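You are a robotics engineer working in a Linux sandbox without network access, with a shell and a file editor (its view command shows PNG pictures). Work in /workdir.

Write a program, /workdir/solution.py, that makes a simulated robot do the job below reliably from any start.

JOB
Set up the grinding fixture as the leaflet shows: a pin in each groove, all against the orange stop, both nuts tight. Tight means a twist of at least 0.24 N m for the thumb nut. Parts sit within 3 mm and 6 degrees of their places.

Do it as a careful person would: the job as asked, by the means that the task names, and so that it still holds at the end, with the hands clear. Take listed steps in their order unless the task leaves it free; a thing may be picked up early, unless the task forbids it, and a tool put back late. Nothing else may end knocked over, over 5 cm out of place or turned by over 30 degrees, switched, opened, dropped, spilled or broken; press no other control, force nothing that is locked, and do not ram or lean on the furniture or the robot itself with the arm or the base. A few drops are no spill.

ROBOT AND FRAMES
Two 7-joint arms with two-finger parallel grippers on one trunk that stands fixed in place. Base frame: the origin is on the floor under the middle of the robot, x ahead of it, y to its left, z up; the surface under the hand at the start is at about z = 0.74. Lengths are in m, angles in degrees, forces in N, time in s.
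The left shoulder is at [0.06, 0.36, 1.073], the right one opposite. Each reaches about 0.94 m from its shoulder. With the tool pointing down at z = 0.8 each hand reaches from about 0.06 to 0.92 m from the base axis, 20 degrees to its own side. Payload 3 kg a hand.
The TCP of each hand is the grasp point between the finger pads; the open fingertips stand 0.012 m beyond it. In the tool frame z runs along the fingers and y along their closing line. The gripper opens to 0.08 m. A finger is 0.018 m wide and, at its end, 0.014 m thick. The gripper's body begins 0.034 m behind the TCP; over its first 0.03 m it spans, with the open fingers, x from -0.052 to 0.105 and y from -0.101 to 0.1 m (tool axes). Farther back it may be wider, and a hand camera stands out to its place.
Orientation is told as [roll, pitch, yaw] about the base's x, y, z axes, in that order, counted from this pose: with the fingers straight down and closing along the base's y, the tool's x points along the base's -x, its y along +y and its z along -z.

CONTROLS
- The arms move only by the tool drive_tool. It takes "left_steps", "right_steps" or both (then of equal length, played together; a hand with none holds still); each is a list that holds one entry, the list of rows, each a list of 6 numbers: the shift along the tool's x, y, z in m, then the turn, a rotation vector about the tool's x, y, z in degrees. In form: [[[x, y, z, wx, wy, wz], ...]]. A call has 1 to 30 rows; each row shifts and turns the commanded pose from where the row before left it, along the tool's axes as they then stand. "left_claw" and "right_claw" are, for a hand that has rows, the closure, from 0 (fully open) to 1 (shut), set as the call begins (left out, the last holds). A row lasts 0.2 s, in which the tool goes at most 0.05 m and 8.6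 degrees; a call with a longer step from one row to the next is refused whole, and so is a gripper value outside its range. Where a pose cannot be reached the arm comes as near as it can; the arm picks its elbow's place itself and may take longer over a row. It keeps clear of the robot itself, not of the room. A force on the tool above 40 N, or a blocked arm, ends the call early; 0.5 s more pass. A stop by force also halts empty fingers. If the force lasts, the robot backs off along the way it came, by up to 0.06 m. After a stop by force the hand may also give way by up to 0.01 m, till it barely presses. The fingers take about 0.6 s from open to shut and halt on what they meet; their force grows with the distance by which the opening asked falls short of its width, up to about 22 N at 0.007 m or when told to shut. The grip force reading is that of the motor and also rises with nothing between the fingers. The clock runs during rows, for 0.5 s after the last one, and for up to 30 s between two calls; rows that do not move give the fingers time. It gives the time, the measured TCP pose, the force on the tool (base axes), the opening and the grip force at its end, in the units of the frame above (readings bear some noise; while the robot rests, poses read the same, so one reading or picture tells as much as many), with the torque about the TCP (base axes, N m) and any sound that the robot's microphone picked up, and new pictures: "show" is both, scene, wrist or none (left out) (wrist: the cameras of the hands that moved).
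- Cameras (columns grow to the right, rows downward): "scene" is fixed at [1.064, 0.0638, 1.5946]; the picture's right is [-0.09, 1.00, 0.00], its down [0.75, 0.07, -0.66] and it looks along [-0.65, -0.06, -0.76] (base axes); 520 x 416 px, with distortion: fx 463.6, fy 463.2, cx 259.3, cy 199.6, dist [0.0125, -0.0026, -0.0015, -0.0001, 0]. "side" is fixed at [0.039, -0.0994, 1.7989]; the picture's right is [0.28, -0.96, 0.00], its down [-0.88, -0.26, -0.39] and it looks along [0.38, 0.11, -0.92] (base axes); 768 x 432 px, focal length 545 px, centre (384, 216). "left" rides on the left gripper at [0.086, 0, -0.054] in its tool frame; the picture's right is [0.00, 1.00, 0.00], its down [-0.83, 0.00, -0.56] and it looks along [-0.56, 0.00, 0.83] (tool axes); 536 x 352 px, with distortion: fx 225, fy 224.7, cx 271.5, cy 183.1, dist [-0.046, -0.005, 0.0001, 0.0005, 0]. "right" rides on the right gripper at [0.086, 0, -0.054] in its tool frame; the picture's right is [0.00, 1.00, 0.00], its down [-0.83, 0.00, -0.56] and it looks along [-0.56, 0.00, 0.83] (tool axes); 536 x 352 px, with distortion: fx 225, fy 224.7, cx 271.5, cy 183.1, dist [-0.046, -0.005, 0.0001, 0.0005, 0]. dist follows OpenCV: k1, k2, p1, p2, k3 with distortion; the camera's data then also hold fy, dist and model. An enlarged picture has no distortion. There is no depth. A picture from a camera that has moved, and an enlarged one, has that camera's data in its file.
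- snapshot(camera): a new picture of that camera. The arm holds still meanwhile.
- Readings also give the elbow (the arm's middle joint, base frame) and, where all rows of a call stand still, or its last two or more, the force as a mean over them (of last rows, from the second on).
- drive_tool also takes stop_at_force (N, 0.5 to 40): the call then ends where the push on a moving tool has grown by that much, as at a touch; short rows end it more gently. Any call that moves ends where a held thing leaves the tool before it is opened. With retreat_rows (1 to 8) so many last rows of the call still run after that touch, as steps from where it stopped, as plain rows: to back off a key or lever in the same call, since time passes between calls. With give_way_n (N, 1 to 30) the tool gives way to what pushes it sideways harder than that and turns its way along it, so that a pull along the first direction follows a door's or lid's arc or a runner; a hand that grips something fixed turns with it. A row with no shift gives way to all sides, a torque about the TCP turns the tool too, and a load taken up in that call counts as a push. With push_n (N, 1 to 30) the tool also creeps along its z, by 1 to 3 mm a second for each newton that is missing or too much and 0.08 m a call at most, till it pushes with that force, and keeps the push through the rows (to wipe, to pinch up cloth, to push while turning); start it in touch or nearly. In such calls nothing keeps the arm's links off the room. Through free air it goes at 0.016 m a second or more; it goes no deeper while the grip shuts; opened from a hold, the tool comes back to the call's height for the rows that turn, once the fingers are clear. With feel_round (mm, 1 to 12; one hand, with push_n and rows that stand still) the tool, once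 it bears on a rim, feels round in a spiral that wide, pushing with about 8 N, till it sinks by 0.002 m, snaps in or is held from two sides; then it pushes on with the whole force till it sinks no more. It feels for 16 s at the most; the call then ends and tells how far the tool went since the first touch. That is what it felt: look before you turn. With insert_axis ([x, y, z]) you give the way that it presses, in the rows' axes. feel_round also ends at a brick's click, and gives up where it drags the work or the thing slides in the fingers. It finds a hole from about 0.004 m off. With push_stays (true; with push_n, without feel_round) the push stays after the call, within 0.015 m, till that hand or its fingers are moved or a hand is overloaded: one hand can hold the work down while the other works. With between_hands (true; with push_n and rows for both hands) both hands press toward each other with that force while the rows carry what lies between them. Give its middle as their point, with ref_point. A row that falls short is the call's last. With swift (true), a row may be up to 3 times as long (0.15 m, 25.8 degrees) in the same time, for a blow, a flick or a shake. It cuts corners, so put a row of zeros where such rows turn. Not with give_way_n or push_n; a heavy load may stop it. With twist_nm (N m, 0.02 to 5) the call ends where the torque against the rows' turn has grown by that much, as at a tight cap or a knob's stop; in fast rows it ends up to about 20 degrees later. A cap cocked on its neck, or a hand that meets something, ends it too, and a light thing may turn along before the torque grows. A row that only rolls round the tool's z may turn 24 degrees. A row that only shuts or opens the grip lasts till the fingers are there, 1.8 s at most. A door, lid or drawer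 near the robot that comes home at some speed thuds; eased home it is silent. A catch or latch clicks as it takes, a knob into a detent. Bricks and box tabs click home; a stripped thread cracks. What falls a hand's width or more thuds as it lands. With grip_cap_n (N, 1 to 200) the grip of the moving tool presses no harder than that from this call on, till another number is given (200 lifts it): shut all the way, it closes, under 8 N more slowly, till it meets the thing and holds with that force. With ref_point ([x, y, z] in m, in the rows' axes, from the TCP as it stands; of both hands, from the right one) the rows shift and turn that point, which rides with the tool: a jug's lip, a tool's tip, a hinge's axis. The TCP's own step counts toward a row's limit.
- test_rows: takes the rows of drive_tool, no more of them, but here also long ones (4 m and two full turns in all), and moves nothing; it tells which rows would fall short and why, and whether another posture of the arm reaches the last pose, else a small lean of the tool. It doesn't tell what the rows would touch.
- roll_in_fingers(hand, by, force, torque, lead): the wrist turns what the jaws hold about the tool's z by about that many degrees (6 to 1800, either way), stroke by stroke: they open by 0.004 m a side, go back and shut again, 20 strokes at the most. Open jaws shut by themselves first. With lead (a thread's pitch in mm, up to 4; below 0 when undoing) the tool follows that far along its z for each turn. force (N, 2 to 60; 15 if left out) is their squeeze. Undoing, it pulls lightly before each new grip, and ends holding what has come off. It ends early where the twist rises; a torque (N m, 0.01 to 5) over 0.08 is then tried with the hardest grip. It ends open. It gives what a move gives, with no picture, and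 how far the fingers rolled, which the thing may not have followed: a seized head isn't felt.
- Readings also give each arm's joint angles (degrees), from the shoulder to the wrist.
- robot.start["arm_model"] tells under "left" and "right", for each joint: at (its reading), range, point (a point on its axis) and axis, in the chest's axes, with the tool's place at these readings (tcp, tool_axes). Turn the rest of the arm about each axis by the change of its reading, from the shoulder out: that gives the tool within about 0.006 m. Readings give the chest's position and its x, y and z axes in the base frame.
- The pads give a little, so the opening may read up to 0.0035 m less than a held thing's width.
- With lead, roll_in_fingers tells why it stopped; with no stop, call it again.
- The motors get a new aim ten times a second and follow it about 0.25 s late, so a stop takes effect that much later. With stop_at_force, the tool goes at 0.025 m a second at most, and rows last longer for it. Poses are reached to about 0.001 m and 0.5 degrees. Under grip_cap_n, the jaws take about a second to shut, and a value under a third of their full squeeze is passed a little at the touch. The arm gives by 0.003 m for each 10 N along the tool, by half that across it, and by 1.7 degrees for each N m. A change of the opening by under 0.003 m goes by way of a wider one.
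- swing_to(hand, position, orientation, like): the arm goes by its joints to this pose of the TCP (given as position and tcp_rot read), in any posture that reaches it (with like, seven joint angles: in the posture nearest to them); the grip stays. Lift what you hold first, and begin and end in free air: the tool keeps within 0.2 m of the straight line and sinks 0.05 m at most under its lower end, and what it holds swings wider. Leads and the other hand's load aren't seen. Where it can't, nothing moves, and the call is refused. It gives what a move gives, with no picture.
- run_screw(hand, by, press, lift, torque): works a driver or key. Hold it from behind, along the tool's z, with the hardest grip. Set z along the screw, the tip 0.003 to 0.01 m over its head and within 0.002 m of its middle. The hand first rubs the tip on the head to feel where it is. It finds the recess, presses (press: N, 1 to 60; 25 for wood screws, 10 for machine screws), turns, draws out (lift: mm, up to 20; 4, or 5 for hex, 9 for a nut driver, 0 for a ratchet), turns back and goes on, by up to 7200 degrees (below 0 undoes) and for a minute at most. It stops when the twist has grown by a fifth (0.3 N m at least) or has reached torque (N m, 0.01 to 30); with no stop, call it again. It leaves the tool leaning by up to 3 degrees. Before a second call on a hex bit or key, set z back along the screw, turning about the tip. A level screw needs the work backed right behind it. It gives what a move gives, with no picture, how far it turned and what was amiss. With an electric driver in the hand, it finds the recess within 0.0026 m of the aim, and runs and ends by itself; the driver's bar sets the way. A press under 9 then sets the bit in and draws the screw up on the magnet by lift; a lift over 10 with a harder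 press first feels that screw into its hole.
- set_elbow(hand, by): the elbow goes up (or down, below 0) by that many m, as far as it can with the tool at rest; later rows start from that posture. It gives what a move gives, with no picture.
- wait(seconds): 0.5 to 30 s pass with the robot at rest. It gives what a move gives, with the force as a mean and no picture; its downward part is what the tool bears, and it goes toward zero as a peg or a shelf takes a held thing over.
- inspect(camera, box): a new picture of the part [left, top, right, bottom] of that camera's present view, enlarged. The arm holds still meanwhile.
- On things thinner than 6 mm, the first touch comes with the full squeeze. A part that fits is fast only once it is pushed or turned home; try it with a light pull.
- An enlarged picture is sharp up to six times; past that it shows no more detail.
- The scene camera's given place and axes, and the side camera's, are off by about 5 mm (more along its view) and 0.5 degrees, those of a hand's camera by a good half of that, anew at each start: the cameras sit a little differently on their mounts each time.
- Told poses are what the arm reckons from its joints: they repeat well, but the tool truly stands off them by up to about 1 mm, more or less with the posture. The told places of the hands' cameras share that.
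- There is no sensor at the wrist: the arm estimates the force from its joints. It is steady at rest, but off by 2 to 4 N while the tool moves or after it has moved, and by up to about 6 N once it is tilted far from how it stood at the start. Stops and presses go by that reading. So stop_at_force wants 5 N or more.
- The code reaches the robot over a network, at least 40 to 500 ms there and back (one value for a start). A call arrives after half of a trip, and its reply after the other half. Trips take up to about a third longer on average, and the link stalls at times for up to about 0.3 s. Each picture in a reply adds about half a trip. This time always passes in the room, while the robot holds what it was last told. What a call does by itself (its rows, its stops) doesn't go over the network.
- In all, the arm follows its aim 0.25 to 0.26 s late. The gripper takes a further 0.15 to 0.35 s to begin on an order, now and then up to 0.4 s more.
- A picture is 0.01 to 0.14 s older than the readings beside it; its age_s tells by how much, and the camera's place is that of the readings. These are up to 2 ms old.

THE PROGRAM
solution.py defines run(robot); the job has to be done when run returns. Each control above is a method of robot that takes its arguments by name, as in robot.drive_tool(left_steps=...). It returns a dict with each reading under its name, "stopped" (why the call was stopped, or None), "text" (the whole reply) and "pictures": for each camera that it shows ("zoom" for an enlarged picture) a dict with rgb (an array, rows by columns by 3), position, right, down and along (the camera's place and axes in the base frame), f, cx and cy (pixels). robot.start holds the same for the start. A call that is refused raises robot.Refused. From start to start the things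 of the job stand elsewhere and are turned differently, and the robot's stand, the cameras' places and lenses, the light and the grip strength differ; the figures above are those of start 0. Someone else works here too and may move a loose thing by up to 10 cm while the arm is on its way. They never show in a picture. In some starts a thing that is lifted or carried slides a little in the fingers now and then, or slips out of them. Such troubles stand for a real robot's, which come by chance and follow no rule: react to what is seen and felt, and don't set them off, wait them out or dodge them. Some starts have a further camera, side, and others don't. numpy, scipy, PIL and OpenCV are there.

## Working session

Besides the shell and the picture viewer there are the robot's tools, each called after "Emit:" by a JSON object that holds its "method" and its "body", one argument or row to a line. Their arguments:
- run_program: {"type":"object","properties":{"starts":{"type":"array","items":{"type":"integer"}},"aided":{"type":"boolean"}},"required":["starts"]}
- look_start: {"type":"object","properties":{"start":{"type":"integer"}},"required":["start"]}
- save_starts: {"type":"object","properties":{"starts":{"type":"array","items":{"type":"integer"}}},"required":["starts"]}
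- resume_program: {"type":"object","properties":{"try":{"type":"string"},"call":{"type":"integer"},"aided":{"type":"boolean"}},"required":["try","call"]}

Start 0 reads:
time_s: 0.0
left_position: [0.4463, 0.3102, 1.0613]
left_tcp_rot: [0.1, 0.1, -0.1]
left_contact_force: [0.0, 0.0, 0.0]
left_moment: [0.0, 0.0, 0.0]
left_grip_width: 0.0802
left_finger_force: 0.0
left_joint angles: [3.8, -27.3, 3.4, 147.6, 1.7, 59.7, 5.8]
left_elbow: [-0.012, 0.36, 1.392]
right_position: [0.594, -0.1641, 1.038]
right_tcp_rot: [0.0, 0.0, 0.0]
right_contact_force: [0.0, 0.0, 0.0]
right_moment: [0.0, 0.0, 0.0]
right_grip_width: 0.0802
right_finger_force: 0.0
right_joint angles: [15.0, 5.4, 5.2, 116.8, -0.6, 57.8, 20.6]
right_elbow: [0.166, -0.3241, 1.3799]
chest position: [0.0002, 0.0001, 1.0729]
chest axes: [[1.0, 0.0, 0.0], [0.0, 1.0, 0.0], [0.0, 0.0, 1.0]]
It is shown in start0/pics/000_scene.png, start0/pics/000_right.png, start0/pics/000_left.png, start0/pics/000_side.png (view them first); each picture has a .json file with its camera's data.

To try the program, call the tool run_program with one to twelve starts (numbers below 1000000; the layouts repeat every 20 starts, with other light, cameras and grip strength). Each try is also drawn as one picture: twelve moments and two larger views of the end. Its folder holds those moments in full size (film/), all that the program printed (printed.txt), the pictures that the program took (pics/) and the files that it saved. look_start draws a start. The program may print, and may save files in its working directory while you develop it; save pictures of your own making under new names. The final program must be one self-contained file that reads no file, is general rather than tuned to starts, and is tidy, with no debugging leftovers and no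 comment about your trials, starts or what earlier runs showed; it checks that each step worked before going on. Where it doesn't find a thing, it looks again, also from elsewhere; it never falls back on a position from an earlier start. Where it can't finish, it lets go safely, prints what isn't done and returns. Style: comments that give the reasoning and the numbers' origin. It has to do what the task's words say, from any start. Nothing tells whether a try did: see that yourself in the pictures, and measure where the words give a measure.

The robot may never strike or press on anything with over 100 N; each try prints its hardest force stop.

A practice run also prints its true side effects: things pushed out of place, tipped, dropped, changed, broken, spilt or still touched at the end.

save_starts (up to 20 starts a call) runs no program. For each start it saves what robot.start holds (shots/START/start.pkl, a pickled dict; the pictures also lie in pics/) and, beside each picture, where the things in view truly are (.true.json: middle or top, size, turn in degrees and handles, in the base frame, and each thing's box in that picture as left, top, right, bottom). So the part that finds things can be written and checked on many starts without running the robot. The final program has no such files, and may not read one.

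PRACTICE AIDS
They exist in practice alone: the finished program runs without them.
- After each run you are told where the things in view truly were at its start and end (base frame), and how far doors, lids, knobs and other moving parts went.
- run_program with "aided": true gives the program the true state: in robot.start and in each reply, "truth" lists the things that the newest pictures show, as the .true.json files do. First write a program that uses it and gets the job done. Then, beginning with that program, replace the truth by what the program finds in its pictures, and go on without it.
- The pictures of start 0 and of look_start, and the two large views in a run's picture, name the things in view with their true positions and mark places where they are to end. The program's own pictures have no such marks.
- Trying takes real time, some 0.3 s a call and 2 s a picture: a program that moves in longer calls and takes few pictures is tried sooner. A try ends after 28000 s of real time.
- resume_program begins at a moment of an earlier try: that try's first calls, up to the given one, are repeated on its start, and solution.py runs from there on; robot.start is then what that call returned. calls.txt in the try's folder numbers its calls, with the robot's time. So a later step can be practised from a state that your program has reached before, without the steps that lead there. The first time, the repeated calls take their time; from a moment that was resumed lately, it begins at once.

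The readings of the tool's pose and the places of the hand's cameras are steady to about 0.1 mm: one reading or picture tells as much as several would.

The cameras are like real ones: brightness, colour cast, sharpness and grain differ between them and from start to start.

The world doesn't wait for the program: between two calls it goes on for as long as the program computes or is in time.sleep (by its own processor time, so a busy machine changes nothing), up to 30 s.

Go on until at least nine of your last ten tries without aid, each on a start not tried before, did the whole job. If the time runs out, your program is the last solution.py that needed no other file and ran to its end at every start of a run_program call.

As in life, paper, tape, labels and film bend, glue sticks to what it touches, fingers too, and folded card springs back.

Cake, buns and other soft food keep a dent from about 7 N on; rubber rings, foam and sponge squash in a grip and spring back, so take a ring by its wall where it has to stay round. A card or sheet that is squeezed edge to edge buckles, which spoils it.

```bash
cd /workdir; ls -laR . | head -50; for f in start0/pics/*.json; do echo $f; cat $f; echo; done; nproc; free -g
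```

```text
.:
total 16
drwxr-xr-x  4 agent agent 4096 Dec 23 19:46 .
drwxr-xr-x 22 root  root  4096 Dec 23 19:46 ..
drwxr-xr-x  2 agent agent 4096 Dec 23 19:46 pics
drwxr-xr-x  3 agent agent 4096 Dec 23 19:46 start0

./pics:
total 8
drwxr-xr-x 2 agent agent 4096 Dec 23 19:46 .
drwxr-xr-x 4 agent agent 4096 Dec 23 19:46 ..

./start0:
total 12
drwxr-xr-x 3 agent agent 4096 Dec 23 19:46 .
drwxr-xr-x 4 agent agent 4096 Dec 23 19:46 ..
drwxr-xr-x 2 agent agent 4096 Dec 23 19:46 pics

./start0/pics:
total 1308
drwxr-xr-x 2 agent agent   4096 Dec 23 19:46 .
drwxr-xr-x 3 agent agent   4096 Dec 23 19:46 ..
-rw-r--r-- 1 agent agent    272 Jan  1  1970 000_left.json
-rw-r--r-- 1 agent agent 250165 Jan  1  1970 000_left.png
-rw-r--r-- 1 agent agent    273 Jan  1  1970 000_right.json
-rw-r--r-- 1 agent agent 261983 Jan  1  1970 000_right.png
-rw-r--r-- 1 agent agent    277 Jan  1  1970 000_scene.json
-rw-r--r-- 1 agent agent 309149 Jan  1  1970 000_scene.png
-rw-r--r-- 1 agent agent    196 Jan  1  1970 000_side.json
-rw-r--r-- 1 agent agent 483750 Jan  1  1970 000_side.png
start0/pics/000_left.json
{"position": [0.3594, 0.3105, 1.1155], "right": [0.0038, 1.0, 0.0029], "down": [0.8275, -0.0047, 0.5613], "along": [0.5613, 0.0003, -0.8275], "f": 225.0, "cx": 271.5, "cy": 183.1, "fy": 224.7, "dist": [-0.046, -0.005, 0.0001, 0.0005, 0], "model": "radial", "age_s": 0.049}
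start0/pics/000_right.json
{"position": [0.5068, -0.1636, 1.0918], "right": [0.0019, 1.0, 0.0008], "down": [0.8268, -0.002, 0.5625], "along": [0.5625, -0.0005, -0.8268], "f": 225.0, "cx": 271.5, "cy": 183.1, "fy": 224.7, "dist": [-0.046, -0.005, 0.0001, 0.0005, 0], "model": "radial", "age_s": 0.036}
start0/pics/000_scene.json
{"position": [1.064, 0.0638, 1.5946], "right": [-0.0935, 0.9956, 0.0], "down": [0.7521, 0.0706, -0.6553], "along": [-0.6524, -0.0613, -0.7554], "f": 463.6, "cx": 259.3, "cy": 199.6, "fy": 463.2, "dist": [0.0125, -0.0026, -0.0015, -0.0001, 0], "model": "radial", "age_s": 0.048}
start0/pics/000_side.json
{"position": [0.039, -0.0994, 1.7989], "right": [0.2774, -0.9608, 0.0], "down": [-0.883, -0.255, -0.3941], "along": [0.3786, 0.1093, -0.9191], "f": 544.7, "cx": 384.0, "cy": 216.0, "age_s": 0.047}
2
               total        used        free      shared  buff/cache   available
Mem:               3           0           3           0           0           3
Swap:              0           0           0
```

View /workdir/start0/pics/000_scene.png

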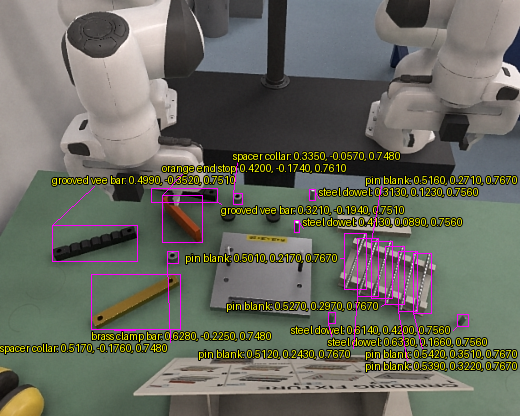

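View /workdir/start0/pics/000_right.png

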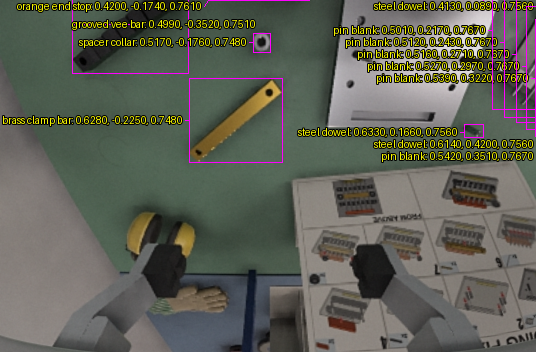

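View /workdir/start0/pics/000_left.png

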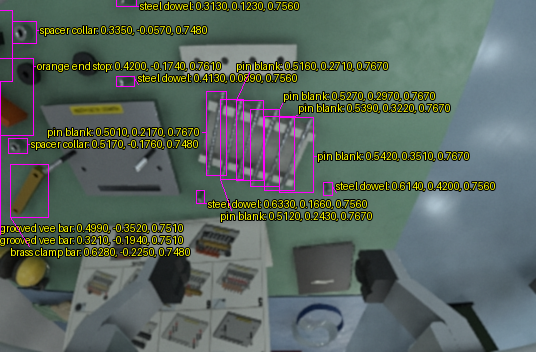

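View /workdir/start0/pics/000_side.png

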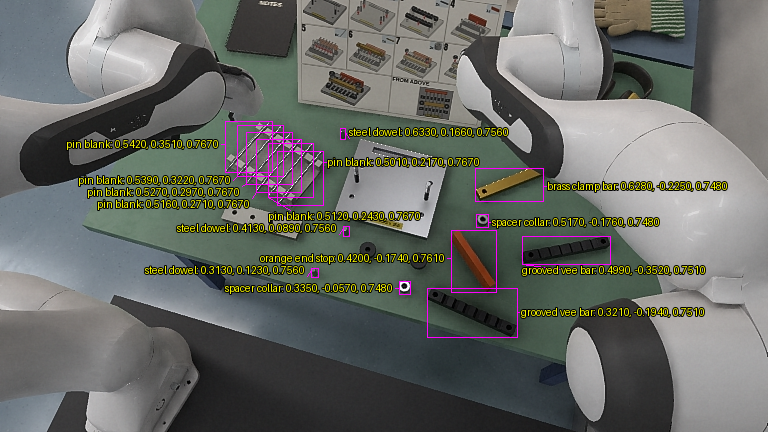

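Emit:
{"method": "save_starts", "body": {
  "starts": [0,1,2,3,4,5,6,7,8,9,10,11,12,13,14,15,16,17,18,19]
}}

```text
shots/0: start.pkl, pics/000_scene.true.json, pics/000_right.true.json, pics/000_left.true.json, pics/000_side.true.json
shots/1: start.pkl, pics/000_scene.true.json, pics/000_right.true.json, pics/000_left.true.json, pics/000_side.true.json
shots/2: start.pkl, pics/000_scene.true.json, pics/000_right.true.json, pics/000_left.true.json, pics/000_side.true.json
shots/3: start.pkl, pics/000_scene.true.json, pics/000_right.true.json, pics/000_left.true.json, pics/000_side.true.json
shots/4: start.pkl, pics/000_scene.true.json, pics/000_right.true.json, pics/000_left.true.json, pics/000_side.true.json
shots/5: start.pkl, pics/000_scene.true.json, pics/000_right.true.json, pics/000_left.true.json, pics/000_side.true.json
shots/6: start.pkl, pics/000_scene.true.json, pics/000_right.true.json, pics/000_left.true.json, pics/000_side.true.json
shots/7: start.pkl, pics/000_scene.true.json, pics/000_right.true.json, pics/000_left.true.json, pics/000_side.true.json
shots/8: start.pkl, pics/000_scene.true.json, pics/000_right.true.json, pics/000_left.true.json, pics/000_side.true.json
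shots/9: start.pkl, pics/000_scene.true.json, pics/000_right.true.json, pics/000_left.true.json, pics/000_side.true.json
shots/10: start.pkl, pics/000_scene.true.json, pics/000_right.true.json, pics/000_left.true.json, pics/000_side.true.json
shots/11: start.pkl, pics/000_scene.true.json, pics/000_right.true.json, pics/000_left.true.json, pics/000_side.true.json
shots/12: start.pkl, pics/000_scene.true.json, pics/000_right.true.json, pics/000_left.true.json, pics/000_side.true.json
shots/13: start.pkl, pics/000_scene.true.json, pics/000_right.true.json, pics/000_left.true.json, pics/000_side.true.json
shots/14: start.pkl, pics/000_scene.true.json, pics/000_right.true.json, pics/000_left.true.json, pics/000_side.true.json
shots/15: start.pkl, pics/000_scene.true.json, pics/000_right.true.json, pics/000_left.true.json, pics/000_side.true.json
shots/16: start.pkl, pics/000_scene.true.json, pics/000_right.true.json, pics/000_left.true.json, pics/000_side.true.json
shots/17: start.pkl, pics/000_scene.true.json, pics/000_right.true.json, pics/000_left.true.json, pics/000_side.true.json
shots/18: start.pkl, pics/000_scene.true.json, pics/000_right.true.json, pics/000_left.true.json, pics/000_side.true.json
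shots/19: start.pkl, pics/000_scene.true.json, pics/000_right.true.json, pics/000_left.true.json, pics/000_side.true.json
```

Emit:
{"method": "look_start", "body": {
  "start": 1
}}

```text
time_s: 0.0
left_position: [0.4575, 0.3493, 0.9843]
left_tcp_rot: [0.0, 0.0, 0.0]
left_contact_force: [0.0, 0.0, 0.0]
left_moment: [0.0, 0.0, 0.0]
left_grip_width: 0.08
left_finger_force: 0.0
left_joint angles: [-1.7, -18.9, 3.3, 152.9, 1.5, 46.0, 0.4]
left_elbow: [0.036, 0.3541, 1.3991]
right_position: [0.6686, -0.193, 1.0737]
right_tcp_rot: [0.0, -0.1, -0.1]
right_contact_force: [0.0, 0.0, 0.0]
right_moment: [0.0, 0.0, 0.0]
right_grip_width: 0.08
right_finger_force: 0.0
right_joint angles: [11.4, 14.3, 4.4, 99.4, -1.2, 66.3, 16.2]
right_elbow: [0.213, -0.3231, 1.359]
chest position: [0.0, -0.0001, 1.0728]
chest axes: [[1.0, -0.0002, 0.0], [0.0002, 1.0, 0.0], [0.0, 0.0, 1.0]]
pictures: runs/002_start1/pics/000_scene.png, runs/002_start1/pics/000_right.png, runs/002_start1/pics/000_left.png, runs/002_start1/pics/000_side.png
```

```bash
cd /workdir; ls -R shots/0 runs; cat shots/0/pics/000_scene.true.json; echo; cat shots/0/pics/000_side.true.json | head -c 3000; python3 -c "
import pickle
d=pickle.load(open('shots/0/start.pkl','rb'))
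for k,v in d.items():
    if k=='pictures':
        for c,p in v.items(): print(c,{a:(b if a!='rgb' else b.shape) for a,b in p.items()})
    else: print(k,':',v)
"; python3 -c "import cv2,scipy,numpy,sys;print(cv2.__version__,scipy.__version__,numpy.__version__,sys.version)"; pip list 2>/dev/null
```

```text
runs:
002_start1

runs/002_start1:
pics

runs/002_start1/pics:
000_left.json
000_left.png
000_right.json
000_right.png
000_scene.json
000_scene.png
000_side.json
000_side.png

shots/0:
pics
start.pkl

shots/0/pics:
000_left.json
000_left.png
000_left.true.json
000_right.json
000_right.png
000_right.true.json
000_scene.json
000_scene.png
000_scene.true.json
000_side.json
000_side.png
000_side.true.json
{"time_s": 0.0, "things": [{"name": "steel dowel", "centre": [0.313, 0.123, 0.756], "size": [0.01, 0.01, 0.032], "yaw": 120.0, "tilt": 0, "foot_top_z": [0.74, 0.772], "box": [309, 189, 315, 200]}, {"name": "steel dowel", "centre": [0.614, 0.42, 0.756], "size": [0.01, 0.01, 0.032], "yaw": 34.0, "tilt": 0, "foot_top_z": [0.74, 0.772], "box": [457, 314, 468, 326]}, {"name": "steel dowel", "centre": [0.633, 0.166, 0.756], "size": [0.01, 0.01, 0.032], "yaw": 76.0, "tilt": 0, "foot_top_z": [0.74, 0.772], "box": [328, 312, 335, 323]}, {"name": "steel dowel", "centre": [0.413, 0.089, 0.756], "size": [0.01, 0.01, 0.032], "yaw": -173.0, "tilt": 0, "foot_top_z": [0.74, 0.772], "box": [294, 220, 299, 232]}, {"name": "grooved vee bar", "centre": [0.499, -0.352, 0.751], "size": [0.176, 0.02, 0.022], "yaw": -63.0, "tilt": 0, "foot_top_z": [0.74, 0.762], "box": [52, 225, 137, 261]}, {"name": "grooved vee bar", "centre": [0.321, -0.194, 0.751], "size": [0.176, 0.02, 0.022], "yaw": 81.0, "tilt": 0, "foot_top_z": [0.74, 0.762], "box": [151, 188, 217, 202]}, {"name": "orange end stop", "centre":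 [0.42, -0.174, 0.761], "size": [0.13, 0.014, 0.042], "yaw": -133.0, "tilt": 0, "foot_top_z": [0.74, 0.782], "box": [162, 195, 202, 242]}, {"name": "pin blank", "centre": [0.542, 0.351, 0.767], "size": [0.006, 0.15, 0.006], "yaw": -108.0, "tilt": 0, "foot_top_z": [0.764, 0.77], "box": [413, 253, 431, 313]}, {"name": "pin blank", "centre": [0.539, 0.322, 0.767], "size": [0.006, 0.15, 0.006], "yaw": -108.0, "tilt": 0, "foot_top_z": [0.764, 0.77], "box": [398, 251, 417, 311]}, {"name": "pin blank", "centre": [0.527, 0.297, 0.767], "size": [0.006, 0.15, 0.006], "yaw": -108.0, "tilt": 0, "foot_top_z": [0.764, 0.77], "box": [385, 246, 404, 304]}, {"name": "pin blank", "centre": [0.516, 0.271, 0.767], "size": [0.006, 0.15, 0.006], "yaw": -108.0, "tilt": 0, "foot_top_z": [0.764, 0.77], "box": [371, 241, 392, 298]}, {"name": "pin blank", "centre": [0.512, 0.243, 0.767], "size": [0.006, 0.15, 0.006], "yaw": -108.0, "tilt": 0, "foot_top_z": [0.764, 0.77], "box": [357, 238, 378, 296]}, {"name": "pin blank", "centre": [0.501, 0.217, 0.767], "size": [0.006, 0.15, 0.006], "yaw": -108.0, "tilt": 0, "foot_top_z": [0.764, 0.77], "box": [344, 233, 366, 289]}, {"name": "brass clamp bar", "centre": [0.628, -0.225, 0.748], "size": [0.18, 0.022, 0.016], "yaw": -51.0, "tilt": 0, "foot_top_z": [0.74, 0.756], "box": [91, 274, 180, 329]}, {"name": "spacer collar", "centre": [0.517, -0.176, 0.748], "size": [0.022, 0.022, 0.016], "yaw": 136.0, "tilt": 0, "foot_top_z": [0.74, 0.756], "box": [167, 251, 178, 263]}, {"name": "spacer collar", "centre": [0.335, -0.057, 0.748], "size": [0.022, 0.022, 0.016], "yaw": -3.0, "tilt": 0, "foot_top_z": [0.74, 0.756], "box": [233, 193, 242, 204]}]}
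{"time_s": 0.0, "things": [{"name": "steel dowel", "centre": [0.313, 0.123, 0.756], "size": [0.01, 0.01, 0.032], "yaw": 120.0, "tilt": 0, "foot_top_z": [0.74, 0.772], "box": [311, 268, 318, 277]}, {"name": "steel dowel", "centre": [0.614, 0.42, 0.756], "size": [0.01, 0.01, 0.032], "yaw": 34.0, "tilt": 0, "foot_top_z": [0.74, 0.772]}, {"name": "steel dowel", "centre": [0.633, 0.166, 0.756], "size": [0.01, 0.01, 0.032], "yaw": 76.0, "tilt": 0, "foot_top_z": [0.74, 0.772], "box": [340, 128, 345, 139]}, {"name": "steel dowel", "centre": [0.413, 0.089, 0.756], "size": [0.01, 0.01, 0.032], "yaw": -173.0, "tilt": 0, "foot_top_z": [0.74, 0.772], "box": [343, 226, 349, 236]}, {"name": "grooved vee bar", "centre": [0.499, -0.352, 0.751], "size": [0.176, 0.02, 0.022], "yaw": -63.0, "tilt": 0, "foot_top_z": [0.74, 0.762], "box": [522, 236, 610, 264]}, {"name": "grooved vee bar", "centre": [0.321, -0.194, 0.751], "size": [0.176, 0.02, 0.022], "yaw": 81.0, "tilt": 0, "foot_top_z": [0.74, 0.762], "box": [427, 288, 517, 337]}, {"name": "orange end stop", "centre": [0.42, -0.174, 0.761], "size": [0.13, 0.014, 0.042], "yaw": -133.0, "tilt": 0, "foot_top_z": [0.74, 0.782], "box": [451, 230, 496, 292]}, {"name": "pin blank", "centre": [0.542, 0.351, 0.767], "size": [0.006, 0.15, 0.006], "yaw": -108.0, "tilt": 0, "foot_top_z": [0.764, 0.77], "box": [225, 121, 272, 172]}, {"name": "pin blank", "centre": [0.539, 0.322, 0.767], "size": [0.006, 0.15, 0.006], "yaw": -108.0, "tilt": 0, "foot_top_z": [0.764, 0.77], "box": [237, 125, 283, 176]}, {"name": "pin blank", "centre": [0.527, 0.297, 0.767], "size": [0.006, 0.15, 0.006], "yaw": -108.0, "tilt": 0, "foot_top_z": [0.764, 0.77], "box": [246, 132, 292, 184]}, {"name": "pin blank", "centre": [0.516, 0.271, 0.767], "size": [0.006, 0.15, 0.006], "yaw":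 -108.0, "tilt": 0, "foot_top_z": [0.764, 0.77], "box": [256, 139, 301, 192]}, {"name": "pin blank", "centre": [0.512, 0.243, 0.767], "size": [0.006, 0.15, 0.006], "yaw": -108.0, "tilt": 0, "foot_top_z": [0.764, 0.77], "box": [268, 143, 313, 197]}, {"name": "pin blank", "centre": [0.501, 0.217, 0.767], "size": [0.006, 0.15, 0.006], "yaw": -108.0, "tilt": 0, "foot_top_z": [0.764, 0.77], "box": [277, 151, 323, 205]}, {"name": "brass clamp bar", "centre": [0.628, -0.225, 0.748], "size": [0.18, 0.022, 0.016], "yaw": -51.0, "tilt": 0, "foot_top_z": [0.74, 0.756], "box": [475, 168, 543, 201]}, {"name": "spacer collar", "centre": [0.517, -0.176, 0.748], "size": [0.022, 0.022, 0.016], "yaw": 136.0, "tilt": 0, "foot_top_z": [0.74, 0.756], "box": [476, 214, 488, 227]}, {"name": "spacer collar", "centre": [0.335, -0.057, 0.748], "size": [0.022, 0.022, 0.016], "yaw": -3.0, "tilt": 0, "foot_top_z": [0.74, 0.756], "box": [399, 281, 410, 294]}]}stopped : None
text : time_s: 0.0
left_position: [0.4463, 0.3102, 1.0613]
left_tcp_rot: [0.1, 0.1, -0.1]
left_contact_force: [0.0, 0.0, 0.0]
left_moment: [0.0, 0.0, 0.0]
left_grip_width: 0.0802
left_finger_force: 0.0
left_joint angles: [3.8, -27.3, 3.4, 147.6, 1.7, 59.7, 5.8]
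left_elbow: [-0.012, 0.36, 1.392]
right_position: [0.594, -0.1641, 1.038]
right_tcp_rot: [0.0, 0.0, 0.0]
right_contact_force: [0.0, 0.0, 0.0]
right_moment: [0.0, 0.0, 0.0]
right_grip_width: 0.0802
right_finger_force: 0.0
right_joint angles: [15.0, 5.4, 5.2, 116.8, -0.6, 57.8, 20.6]
right_elbow: [0.166, -0.3241, 1.3799]
chest position: [0.0002, 0.0001, 1.0729]
chest axes: [[1.0, 0.0, 0.0], [0.0, 1.0, 0.0], [0.0, 0.0, 1.0]]
time_s : 0.0
left_position : [0.4463, 0.3102, 1.0613]
left_tcp_rot : [0.1, 0.1, -0.1]
left_contact_force : [0.0, 0.0, 0.0]
left_moment : [0.0, 0.0, 0.0]
left_grip_width : 0.0802
left_finger_force : 0.0
left_joint angles : [3.8, -27.3, 3.4, 147.6, 1.7, 59.7, 5.8]
left_elbow : [-0.012, 0.36, 1.392]
right_position : [0.594, -0.1641, 1.038]
right_tcp_rot : [0.0, 0.0, 0.0]
right_contact_force : [0.0, 0.0, 0.0]
right_moment : [0.0, 0.0, 0.0]
right_grip_width : 0.0802
right_finger_force : 0.0
right_joint angles : [15.0, 5.4, 5.2, 116.8, -0.6, 57.8, 20.6]
right_elbow : [0.166, -0.3241, 1.3799]
chest position : [0.0002, 0.0001, 1.0729]
chest axes : [[1.0, 0.0, 0.0], [0.0, 1.0, 0.0], [0.0, 0.0, 1.0]]
scene {'position': array([1.064 , 0.0638, 1.5946]), 'right': array([-0.0935,  0.9956,  0.    ]), 'down': array([ 0.7521,  0.0706, -0.6553]), 'along': array([-0.6524, -0.0613, -0.7554]), 'f': 463.6, 'cx': 259.3, 'cy': 199.6, 'fy': 463.2, 'dist': array([ 0.0125, -0.0026, -0.0015, -0.0001,  0.    ]), 'model': 'radial', 'age_s': 0.048, 'rgb': (416, 520, 3)}
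right {'position': array([ 0.5068, -0.1636,  1.0918]), 'right': array([1.9e-03, 1.0e+00, 8.0e-04]), 'down': array([ 0.8268, -0.002 ,  0.5625]), 'along': array([ 5.625e-01, -5.000e-04, -8.268e-01]), 'f': 225.0, 'cx': 271.5, 'cy': 183.1, 'fy': 224.7, 'dist': array([-0.046 , -0.005 ,  0.0001,  0.0005,  0.    ]), 'model': 'radial', 'age_s': 0.036, 'rgb': (352, 536, 3)}
left {'position': array([0.3594, 0.3105, 1.1155]), 'right': array([0.0038, 1.    , 0.0029]), 'down': array([ 0.8275, -0.0047,  0.5613]), 'along': array([ 5.613e-01,  3.000e-04, -8.275e-01]), 'f': 225.0, 'cx': 271.5, 'cy': 183.1, 'fy': 224.7, 'dist': array([-0.046 , -0.005 ,  0.0001,  0.0005,  0.    ]), 'model': 'radial', 'age_s': 0.049, 'rgb': (352, 536, 3)}
side {'position': array([ 0.039 , -0.0994,  1.7989]), 'right': array([ 0.2774, -0.9608,  0.    ]), 'down': array([-0.883 , -0.255 , -0.3941]), 'along': array([ 0.3786,  0.1093, -0.9191]), 'f': 544.7, 'cx': 384.0, 'cy': 216.0, 'age_s': 0.047, 'rgb': (432, 768, 3)}
arm_model : {'left': {'at': [3.78, -27.29, 3.41, 147.63, 1.68, 59.73, 5.84], 'range': [[-164.0, 164.0], [-99.0, 99.0], [-164.0, 164.0], [6.0, 174.0], [-164.0, 164.0], [-33.0, 179.0], [-209.0, 119.0]], 'point': [[0.06, 0.36, 0.0], [0.06, 0.36, 0.0], [-0.0846, 0.3696, 0.2808], [-0.0119, 0.3598, 0.3186], [0.3589, 0.3189, 0.1956], [0.3589, 0.3189, 0.1956], [0.4462, 0.31, 0.0884]], 'axis': [[0.0, 0.0, -1.0], [0.066, 0.9978, 0.0], [0.4575, -0.0303, -0.8887], [0.1187, 0.9926, 0.0273], [-0.8582, 0.0887, 0.5056], [0.104, 0.9946, 0.002], [0.0015, -0.0022, 1.0]], 'slides': [False, False, False, False, False, False, False], 'tcp': [0.4461, 0.3102, -0.0116], 'tool_axes': [[-1.0, 0.0022, 0.0015], [0.0022, 1.0, 0.0022], [-0.0015, 0.0022, -1.0]]}, 'right': {'at': [15.03, 5.41, 5.25, 116.82, -0.57, 57.8, 20.58], 'range':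 [[-164.0, 164.0], [-99.0, 99.0], [-164.0, 164.0], [6.0, 174.0], [-164.0, 164.0], [-33.0, 179.0], [-209.0, 119.0]], 'point': [[0.06, -0.36, 0.0], [0.06, -0.36, 0.0], [0.0888, -0.3523, 0.3146], [0.1658, -0.3238, 0.3069], [0.5115, -0.195, 0.172], [0.5115, -0.195, 0.172], [0.5939, -0.1641, 0.065]], 'axis': [[0.0, 0.0, 1.0], [-0.2593, 0.9658, 0.0], [0.091, 0.0244, 0.9956], [-0.3461, 0.9382, 0.0086], [0.7922, 0.2972, -0.5329], [-0.3511, 0.9364, 0.0003], [-0.0002, 0.0002, -1.0]], 'slides': [False, False, False, False, False, False, False], 'tcp': [0.5938, -0.1641, -0.035], 'tool_axes': [[-1.0, 0.0005, 0.0002], [0.0005, 1.0, 0.0002], [-0.0002, 0.0002, -1.0]]}}
4.12.0 1.16.1 2.3.5 3.13.15 (main, Aug  5 2026, 12:25:43) [GCC 15.3.0]
```

View /workdir/shots/0/pics/000_side.png

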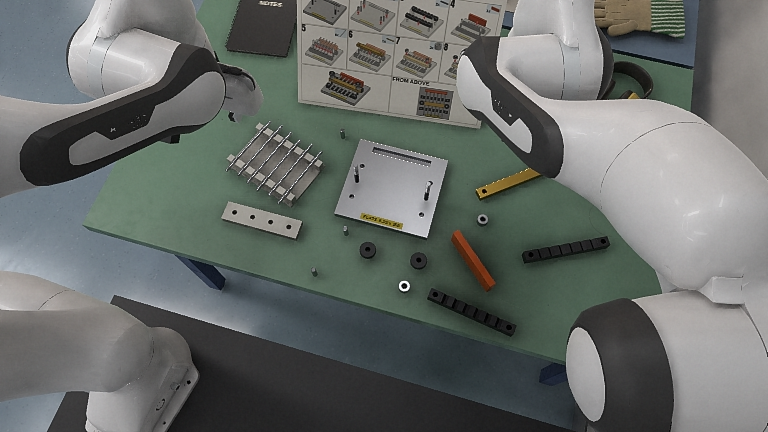

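```bash
cd /workdir; mkdir -p view; cat > mont.py <<'E'
import sys,cv2,numpy as np
def mont(files,out,cols,scale=1.0,label=True):
    ims=[]
    for f in files:
        im=cv2.imread(f) if isinstance(f,str) else f
        if im is None: im=np.zeros((100,100,3),np.uint8)
        if scale!=1: im=cv2.resize(im,None,fx=scale,fy=scale,interpolation=cv2.INTER_AREA if scale<1 else cv2.INTER_CUBIC)
        im=im.copy()
        if label and isinstance(f,str): cv2.putText(im,'/'.join(f.split('/')[-3:]).replace('pics/',''),(3,12),0,0.4,(0,255,255),1)
        ims.append(im)
    H=max(i.shape[0] for i in ims);W=max(i.shape[1] for i in ims)
    rows=(len(ims)+cols-1)//cols
    M=np.zeros((rows*H,cols*W,3),np.uint8)
    for k,i in enumerate(ims): M[k//cols*H:k//cols*H+i.shape[0],k%cols*W:k%cols*W+i.shape[1]]=i
    cv2.imwrite(out,M)
if __name__=='__main__':
    mont(sys.argv[4:],sys.argv[1],int(sys.argv[2]),float(sys.argv[3]))
E
python3 mont.py view/a.png 3 1 shots/{0,1,2,3,4,5,6,7,8}/pics/000_scene.png
python3 mont.py view/b.png 4 0.9 shots/{9,10,11,12,13,14,15,16,17,18,19}/pics/000_scene.png
python3 - <<'E'
import pickle,json
for s in range(20):
    d=pickle.load(open(f'shots/{s}/start.pkl','rb'))
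    p=d['pictures']
    print(s,d['left_position'],d['right_position'],d['chest position'],list(p), p['scene']['position'],p['scene']['f'],p['scene']['rgb'].shape,p['left']['f'],p['left']['rgb'].shape, p['left'].get('dist'))
E
```

```text
0 [0.4463, 0.3102, 1.0613] [0.594, -0.1641, 1.038] [0.0002, 0.0001, 1.0729] ['scene', 'right', 'left', 'side'] [1.064  0.0638 1.5946] 463.6 (416, 520, 3) 225.0 (352, 536, 3) [-0.046  -0.005   0.0001  0.0005  0.    ]
1 [0.4575, 0.3493, 0.9843] [0.6686, -0.193, 1.0737] [0.0, -0.0001, 1.0728] ['scene', 'right', 'left', 'side'] [0.9495 0.6244 1.5767] 437.7 (416, 520, 3) 225.0 (352, 536, 3) [-0.046  -0.005   0.0001  0.0005  0.    ]
2 [0.4521, 0.2966, 1.0196] [0.4841, -0.1718, 0.9894] [0.0, 0.0, 1.073] ['scene', 'right', 'left', 'side'] [0.4775 0.6897 1.5111] 429.7 (416, 520, 3) 225.0 (352, 536, 3) [-0.046  -0.005   0.0001  0.0005  0.    ]
3 [0.4802, 0.2405, 1.078] [0.5336, -0.1565, 0.9964] [0.0002, -0.0001, 1.073] ['scene', 'right', 'left', 'side'] [0.3411 0.8087 1.397 ] 513.3 (416, 520, 3) 225.0 (352, 536, 3) [-0.046  -0.005   0.0001  0.0005  0.    ]
4 [0.4445, 0.3428, 1.0538] [0.4795, -0.0696, 0.9948] [0.0, 0.0001, 1.0731] ['scene', 'right', 'left', 'side'] [ 1.1358 -0.0332  1.606 ] 478.8 (416, 520, 3) 225.0 (352, 536, 3) [-0.046  -0.005   0.0001  0.0005  0.    ]
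5 [0.5291, 0.2857, 1.0561] [0.498, -0.1726, 1.0697] [-0.0002, -0.0, 1.073] ['scene', 'right', 'left', 'side'] [ 1.1883 -0.0583  1.5936] 460.5 (416, 520, 3) 225.0 (352, 536, 3) [-0.046  -0.005   0.0001  0.0005  0.    ]
6 [0.5403, 0.2667, 1.0261] [0.5689, -0.2415, 1.0466] [0.0, -0.0001, 1.073] ['scene', 'right', 'left', 'side'] [ 1.343  -0.4729  1.4046] 440.6 (416, 520, 3) 225.0 (352, 536, 3) [-0.046  -0.005   0.0001  0.0005  0.    ]
7 [0.4605, 0.2617, 1.061] [0.4985, -0.1305, 1.0316] [-0.0001, 0.0001, 1.0731] ['scene', 'right', 'left', 'side'] [0.2765 1.0379 1.5603] 574.5 (416, 520, 3) 225.0 (352, 536, 3) [-0.046  -0.005   0.0001  0.0005  0.    ]
8 [0.5189, 0.2727, 1.0138] [0.6437, -0.2731, 0.9891] [0.0001, -0.0001, 1.073] ['scene', 'right', 'left', 'side'] [ 1.2448 -0.1188  1.6106] 574.5 (416, 520, 3) 225.0 (352, 536, 3) [-0.046  -0.005   0.0001  0.0005  0.    ]
9 [0.4771, 0.3101, 0.9951] [0.509, -0.0841, 1.0248] [-0.0001, -0.0001, 1.073] ['scene', 'right', 'left', 'side'] [ 1.1693 -0.2285  1.5894] 444.9 (416, 520, 3) 225.0 (352, 536, 3) [-0.046  -0.005   0.0001  0.0005  0.    ]
10 [0.5841, 0.2534, 1.0769] [0.6175, -0.1638, 0.9929] [-0.0, 0.0001, 1.0729] ['scene', 'right', 'left', 'side'] [1.0679 0.2021 1.6093] 496.4 (416, 520, 3) 225.0 (352, 536, 3) [-0.046  -0.005   0.0001  0.0005  0.    ]
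11 [0.5877, 0.2618, 0.9805] [0.5391, -0.2242, 0.9962] [-0.0, 0.0, 1.0731] ['scene', 'right', 'left', 'side'] [1.3716 0.3556 1.9622] 574.5 (416, 520, 3) 225.0 (352, 536, 3) [-0.046  -0.005   0.0001  0.0005  0.    ]
12 [0.5294, 0.1845, 1.0156] [0.6111, -0.2296, 1.0811] [0.0001, 0.0, 1.073] ['scene', 'right', 'left', 'side'] [0.1091 0.5795 1.3642] 569.5 (416, 520, 3) 225.0 (352, 536, 3) [-0.046  -0.005   0.0001  0.0005  0.    ]
13 [0.5912, 0.2251, 1.0524] [0.4858, -0.2123, 1.0295] [-0.0, 0.0, 1.0731] ['scene', 'right', 'left', 'side'] [1.1045 0.233  1.6048] 522.6 (416, 520, 3) 225.0 (352, 536, 3) [-0.046  -0.005   0.0001  0.0005  0.    ]
14 [0.5409, 0.2863, 1.0269] [0.5153, -0.2017, 1.0344] [-0.0001, 0.0001, 1.0733] ['scene', 'right', 'left', 'side'] [ 1.1414 -0.5345  1.9694] 537.5 (416, 520, 3) 225.0 (352, 536, 3) [-0.046  -0.005   0.0001  0.0005  0.    ]
15 [0.4147, 0.3353, 0.9887] [0.5722, -0.0972, 1.0731] [0.0, 0.0, 1.073] ['scene', 'right', 'left', 'side'] [1.0818 0.4991 1.5285] 433.0 (416, 520, 3) 225.0 (352, 536, 3) [-0.046  -0.005   0.0001  0.0005  0.    ]
16 [0.5719, 0.2073, 1.0612] [0.5901, -0.2656, 1.0172] [-0.0001, -0.0002, 1.073] ['scene', 'right', 'left', 'side'] [ 1.2263 -0.1007  1.6615] 487.3 (416, 520, 3) 225.0 (352, 536, 3) [-0.046  -0.005   0.0001  0.0005  0.    ]
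17 [0.4369, 0.2798, 1.0615] [0.5912, -0.1316, 1.0212] [0.0, 0.0001, 1.0729] ['scene', 'right', 'left', 'side'] [1.3112 0.6993 1.5393] 574.5 (416, 520, 3) 225.0 (352, 536, 3) [-0.046  -0.005   0.0001  0.0005  0.    ]
18 [0.4957, 0.3391, 1.0043] [0.4824, -0.0514, 1.0066] [0.0001, 0.0001, 1.073] ['scene', 'right', 'left', 'side'] [ 1.1788 -0.2842  1.5399] 428.6 (416, 520, 3) 225.0 (352, 536, 3) [-0.046  -0.005   0.0001  0.0005  0.    ]
19 [0.4927, 0.4276, 1.0287] [0.4067, -0.059, 1.0833] [-0.0, -0.0001, 1.073] ['scene', 'right', 'left', 'side'] [1.0847 0.6284 1.9101] 574.5 (416, 520, 3) 225.0 (352, 536, 3) [-0.046  -0.005   0.0001  0.0005  0.    ]
```

View /workdir/view/a.png

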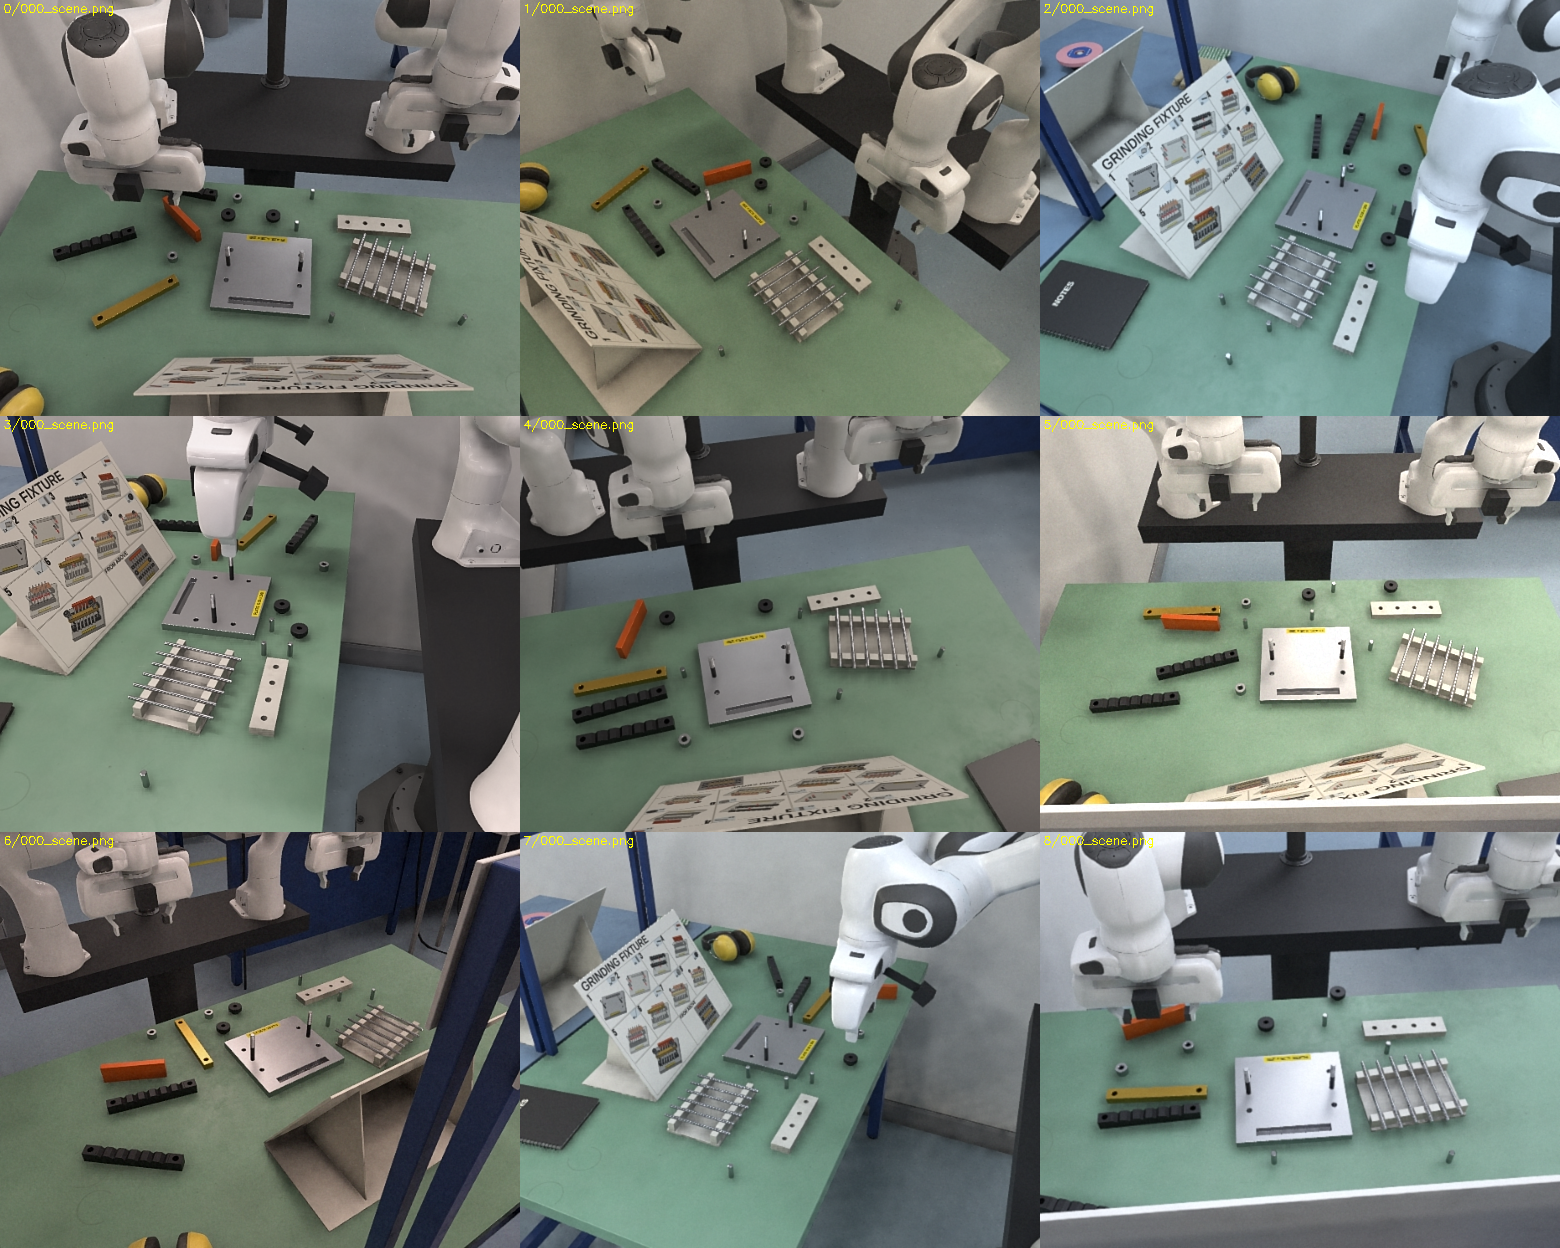

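View /workdir/view/b.png

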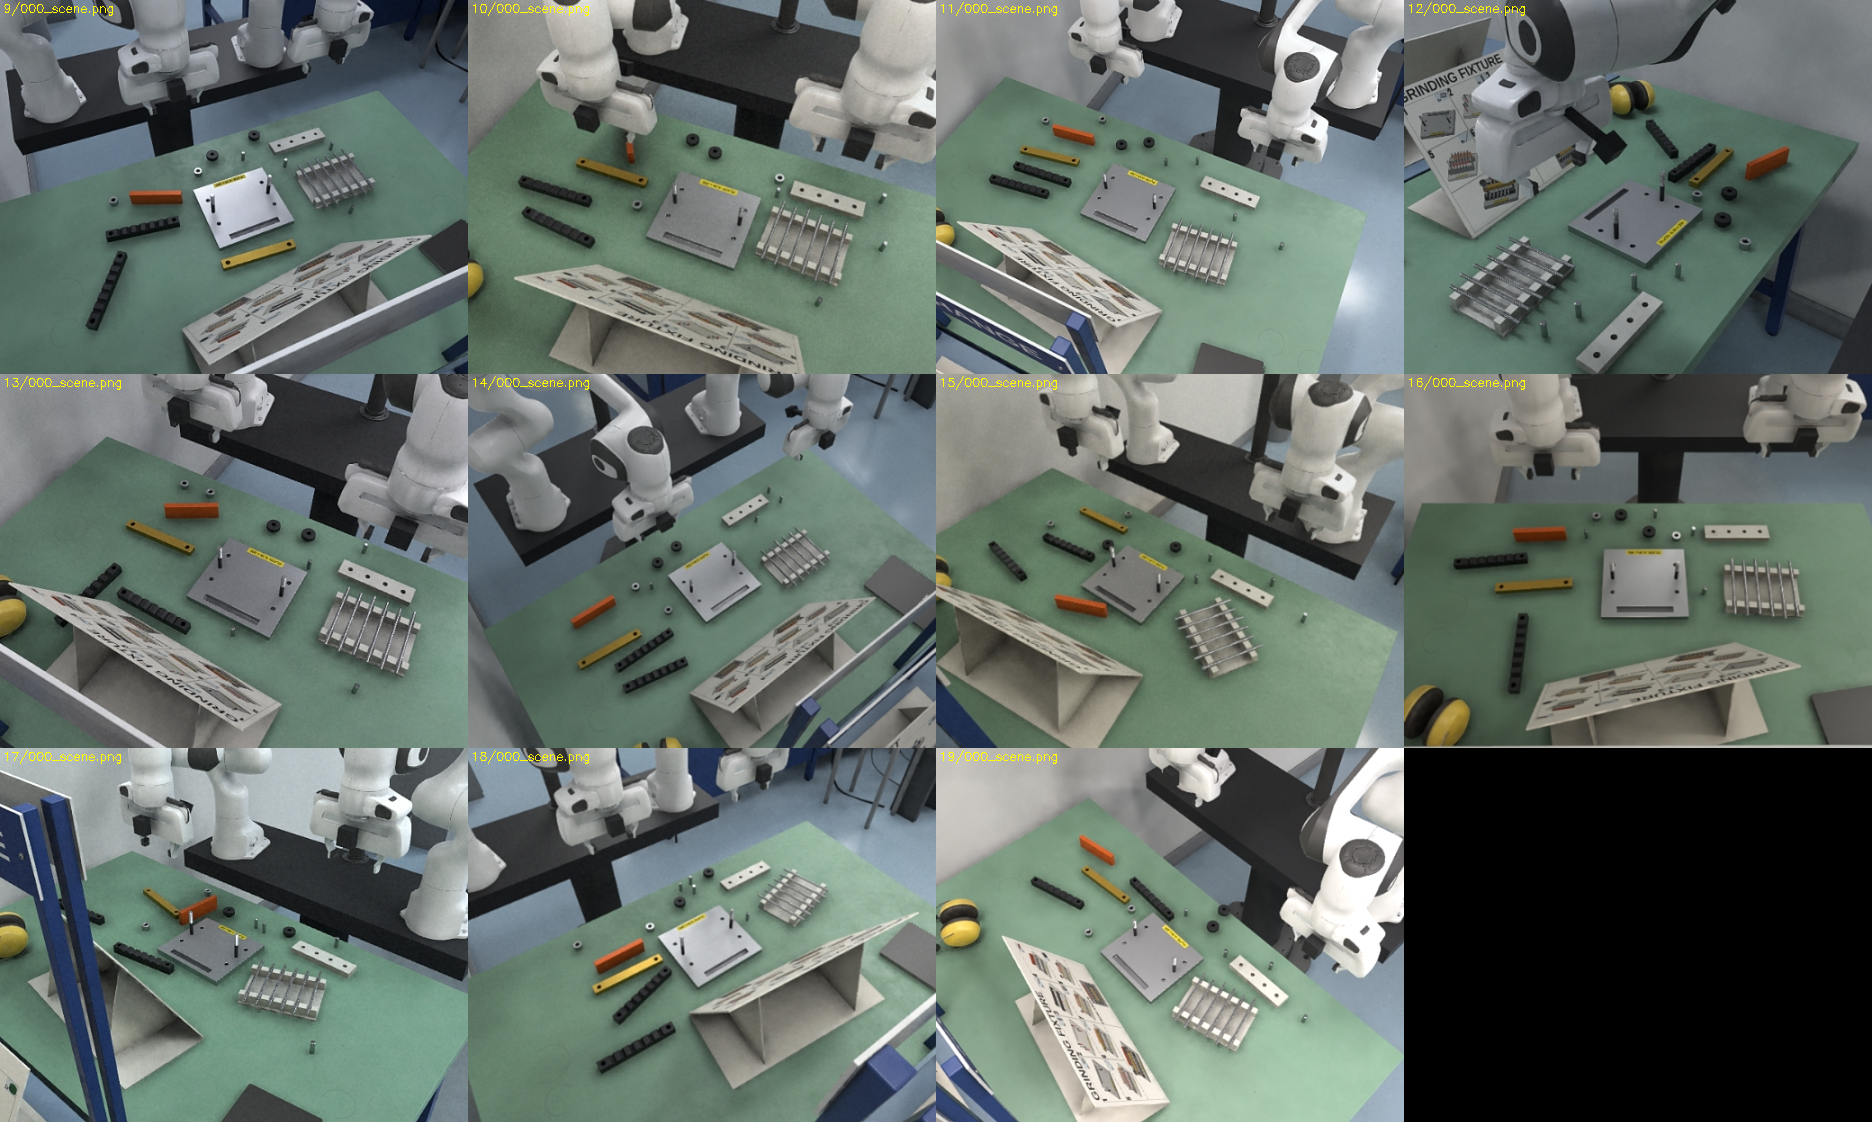

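```bash
cd /workdir; cat > solution.py <<'E'
import numpy as np, cv2
def run(robot):
    print(robot.start.keys())
    print(robot.start.get('truth'))
    r=robot.drive_tool(right_steps=[[[0,0.02,-0.005,0,0,0]]*9],show='wrist')
    print(r['text'])
    r=robot.inspect(camera='right',box=[100,120,440,352])
    print(r['text']); print({k:v for k,v in r['pictures']['zoom'].items() if k!='rgb'}, r['pictures']['zoom']['rgb'].shape)
    r=robot.inspect(camera='scene',box=[40,50,260,280])
    print({k:v for k,v in r['pictures']['zoom'].items() if k!='rgb'}, r['pictures']['zoom']['rgb'].shape)
    r=robot.inspect(camera='side',box=[280,0,520,135])
    print({k:v for k,v in r['pictures']['zoom'].items() if k!='rgb'}, r['pictures']['zoom']['rgb'].shape)
E
```

```text
(no output)
```

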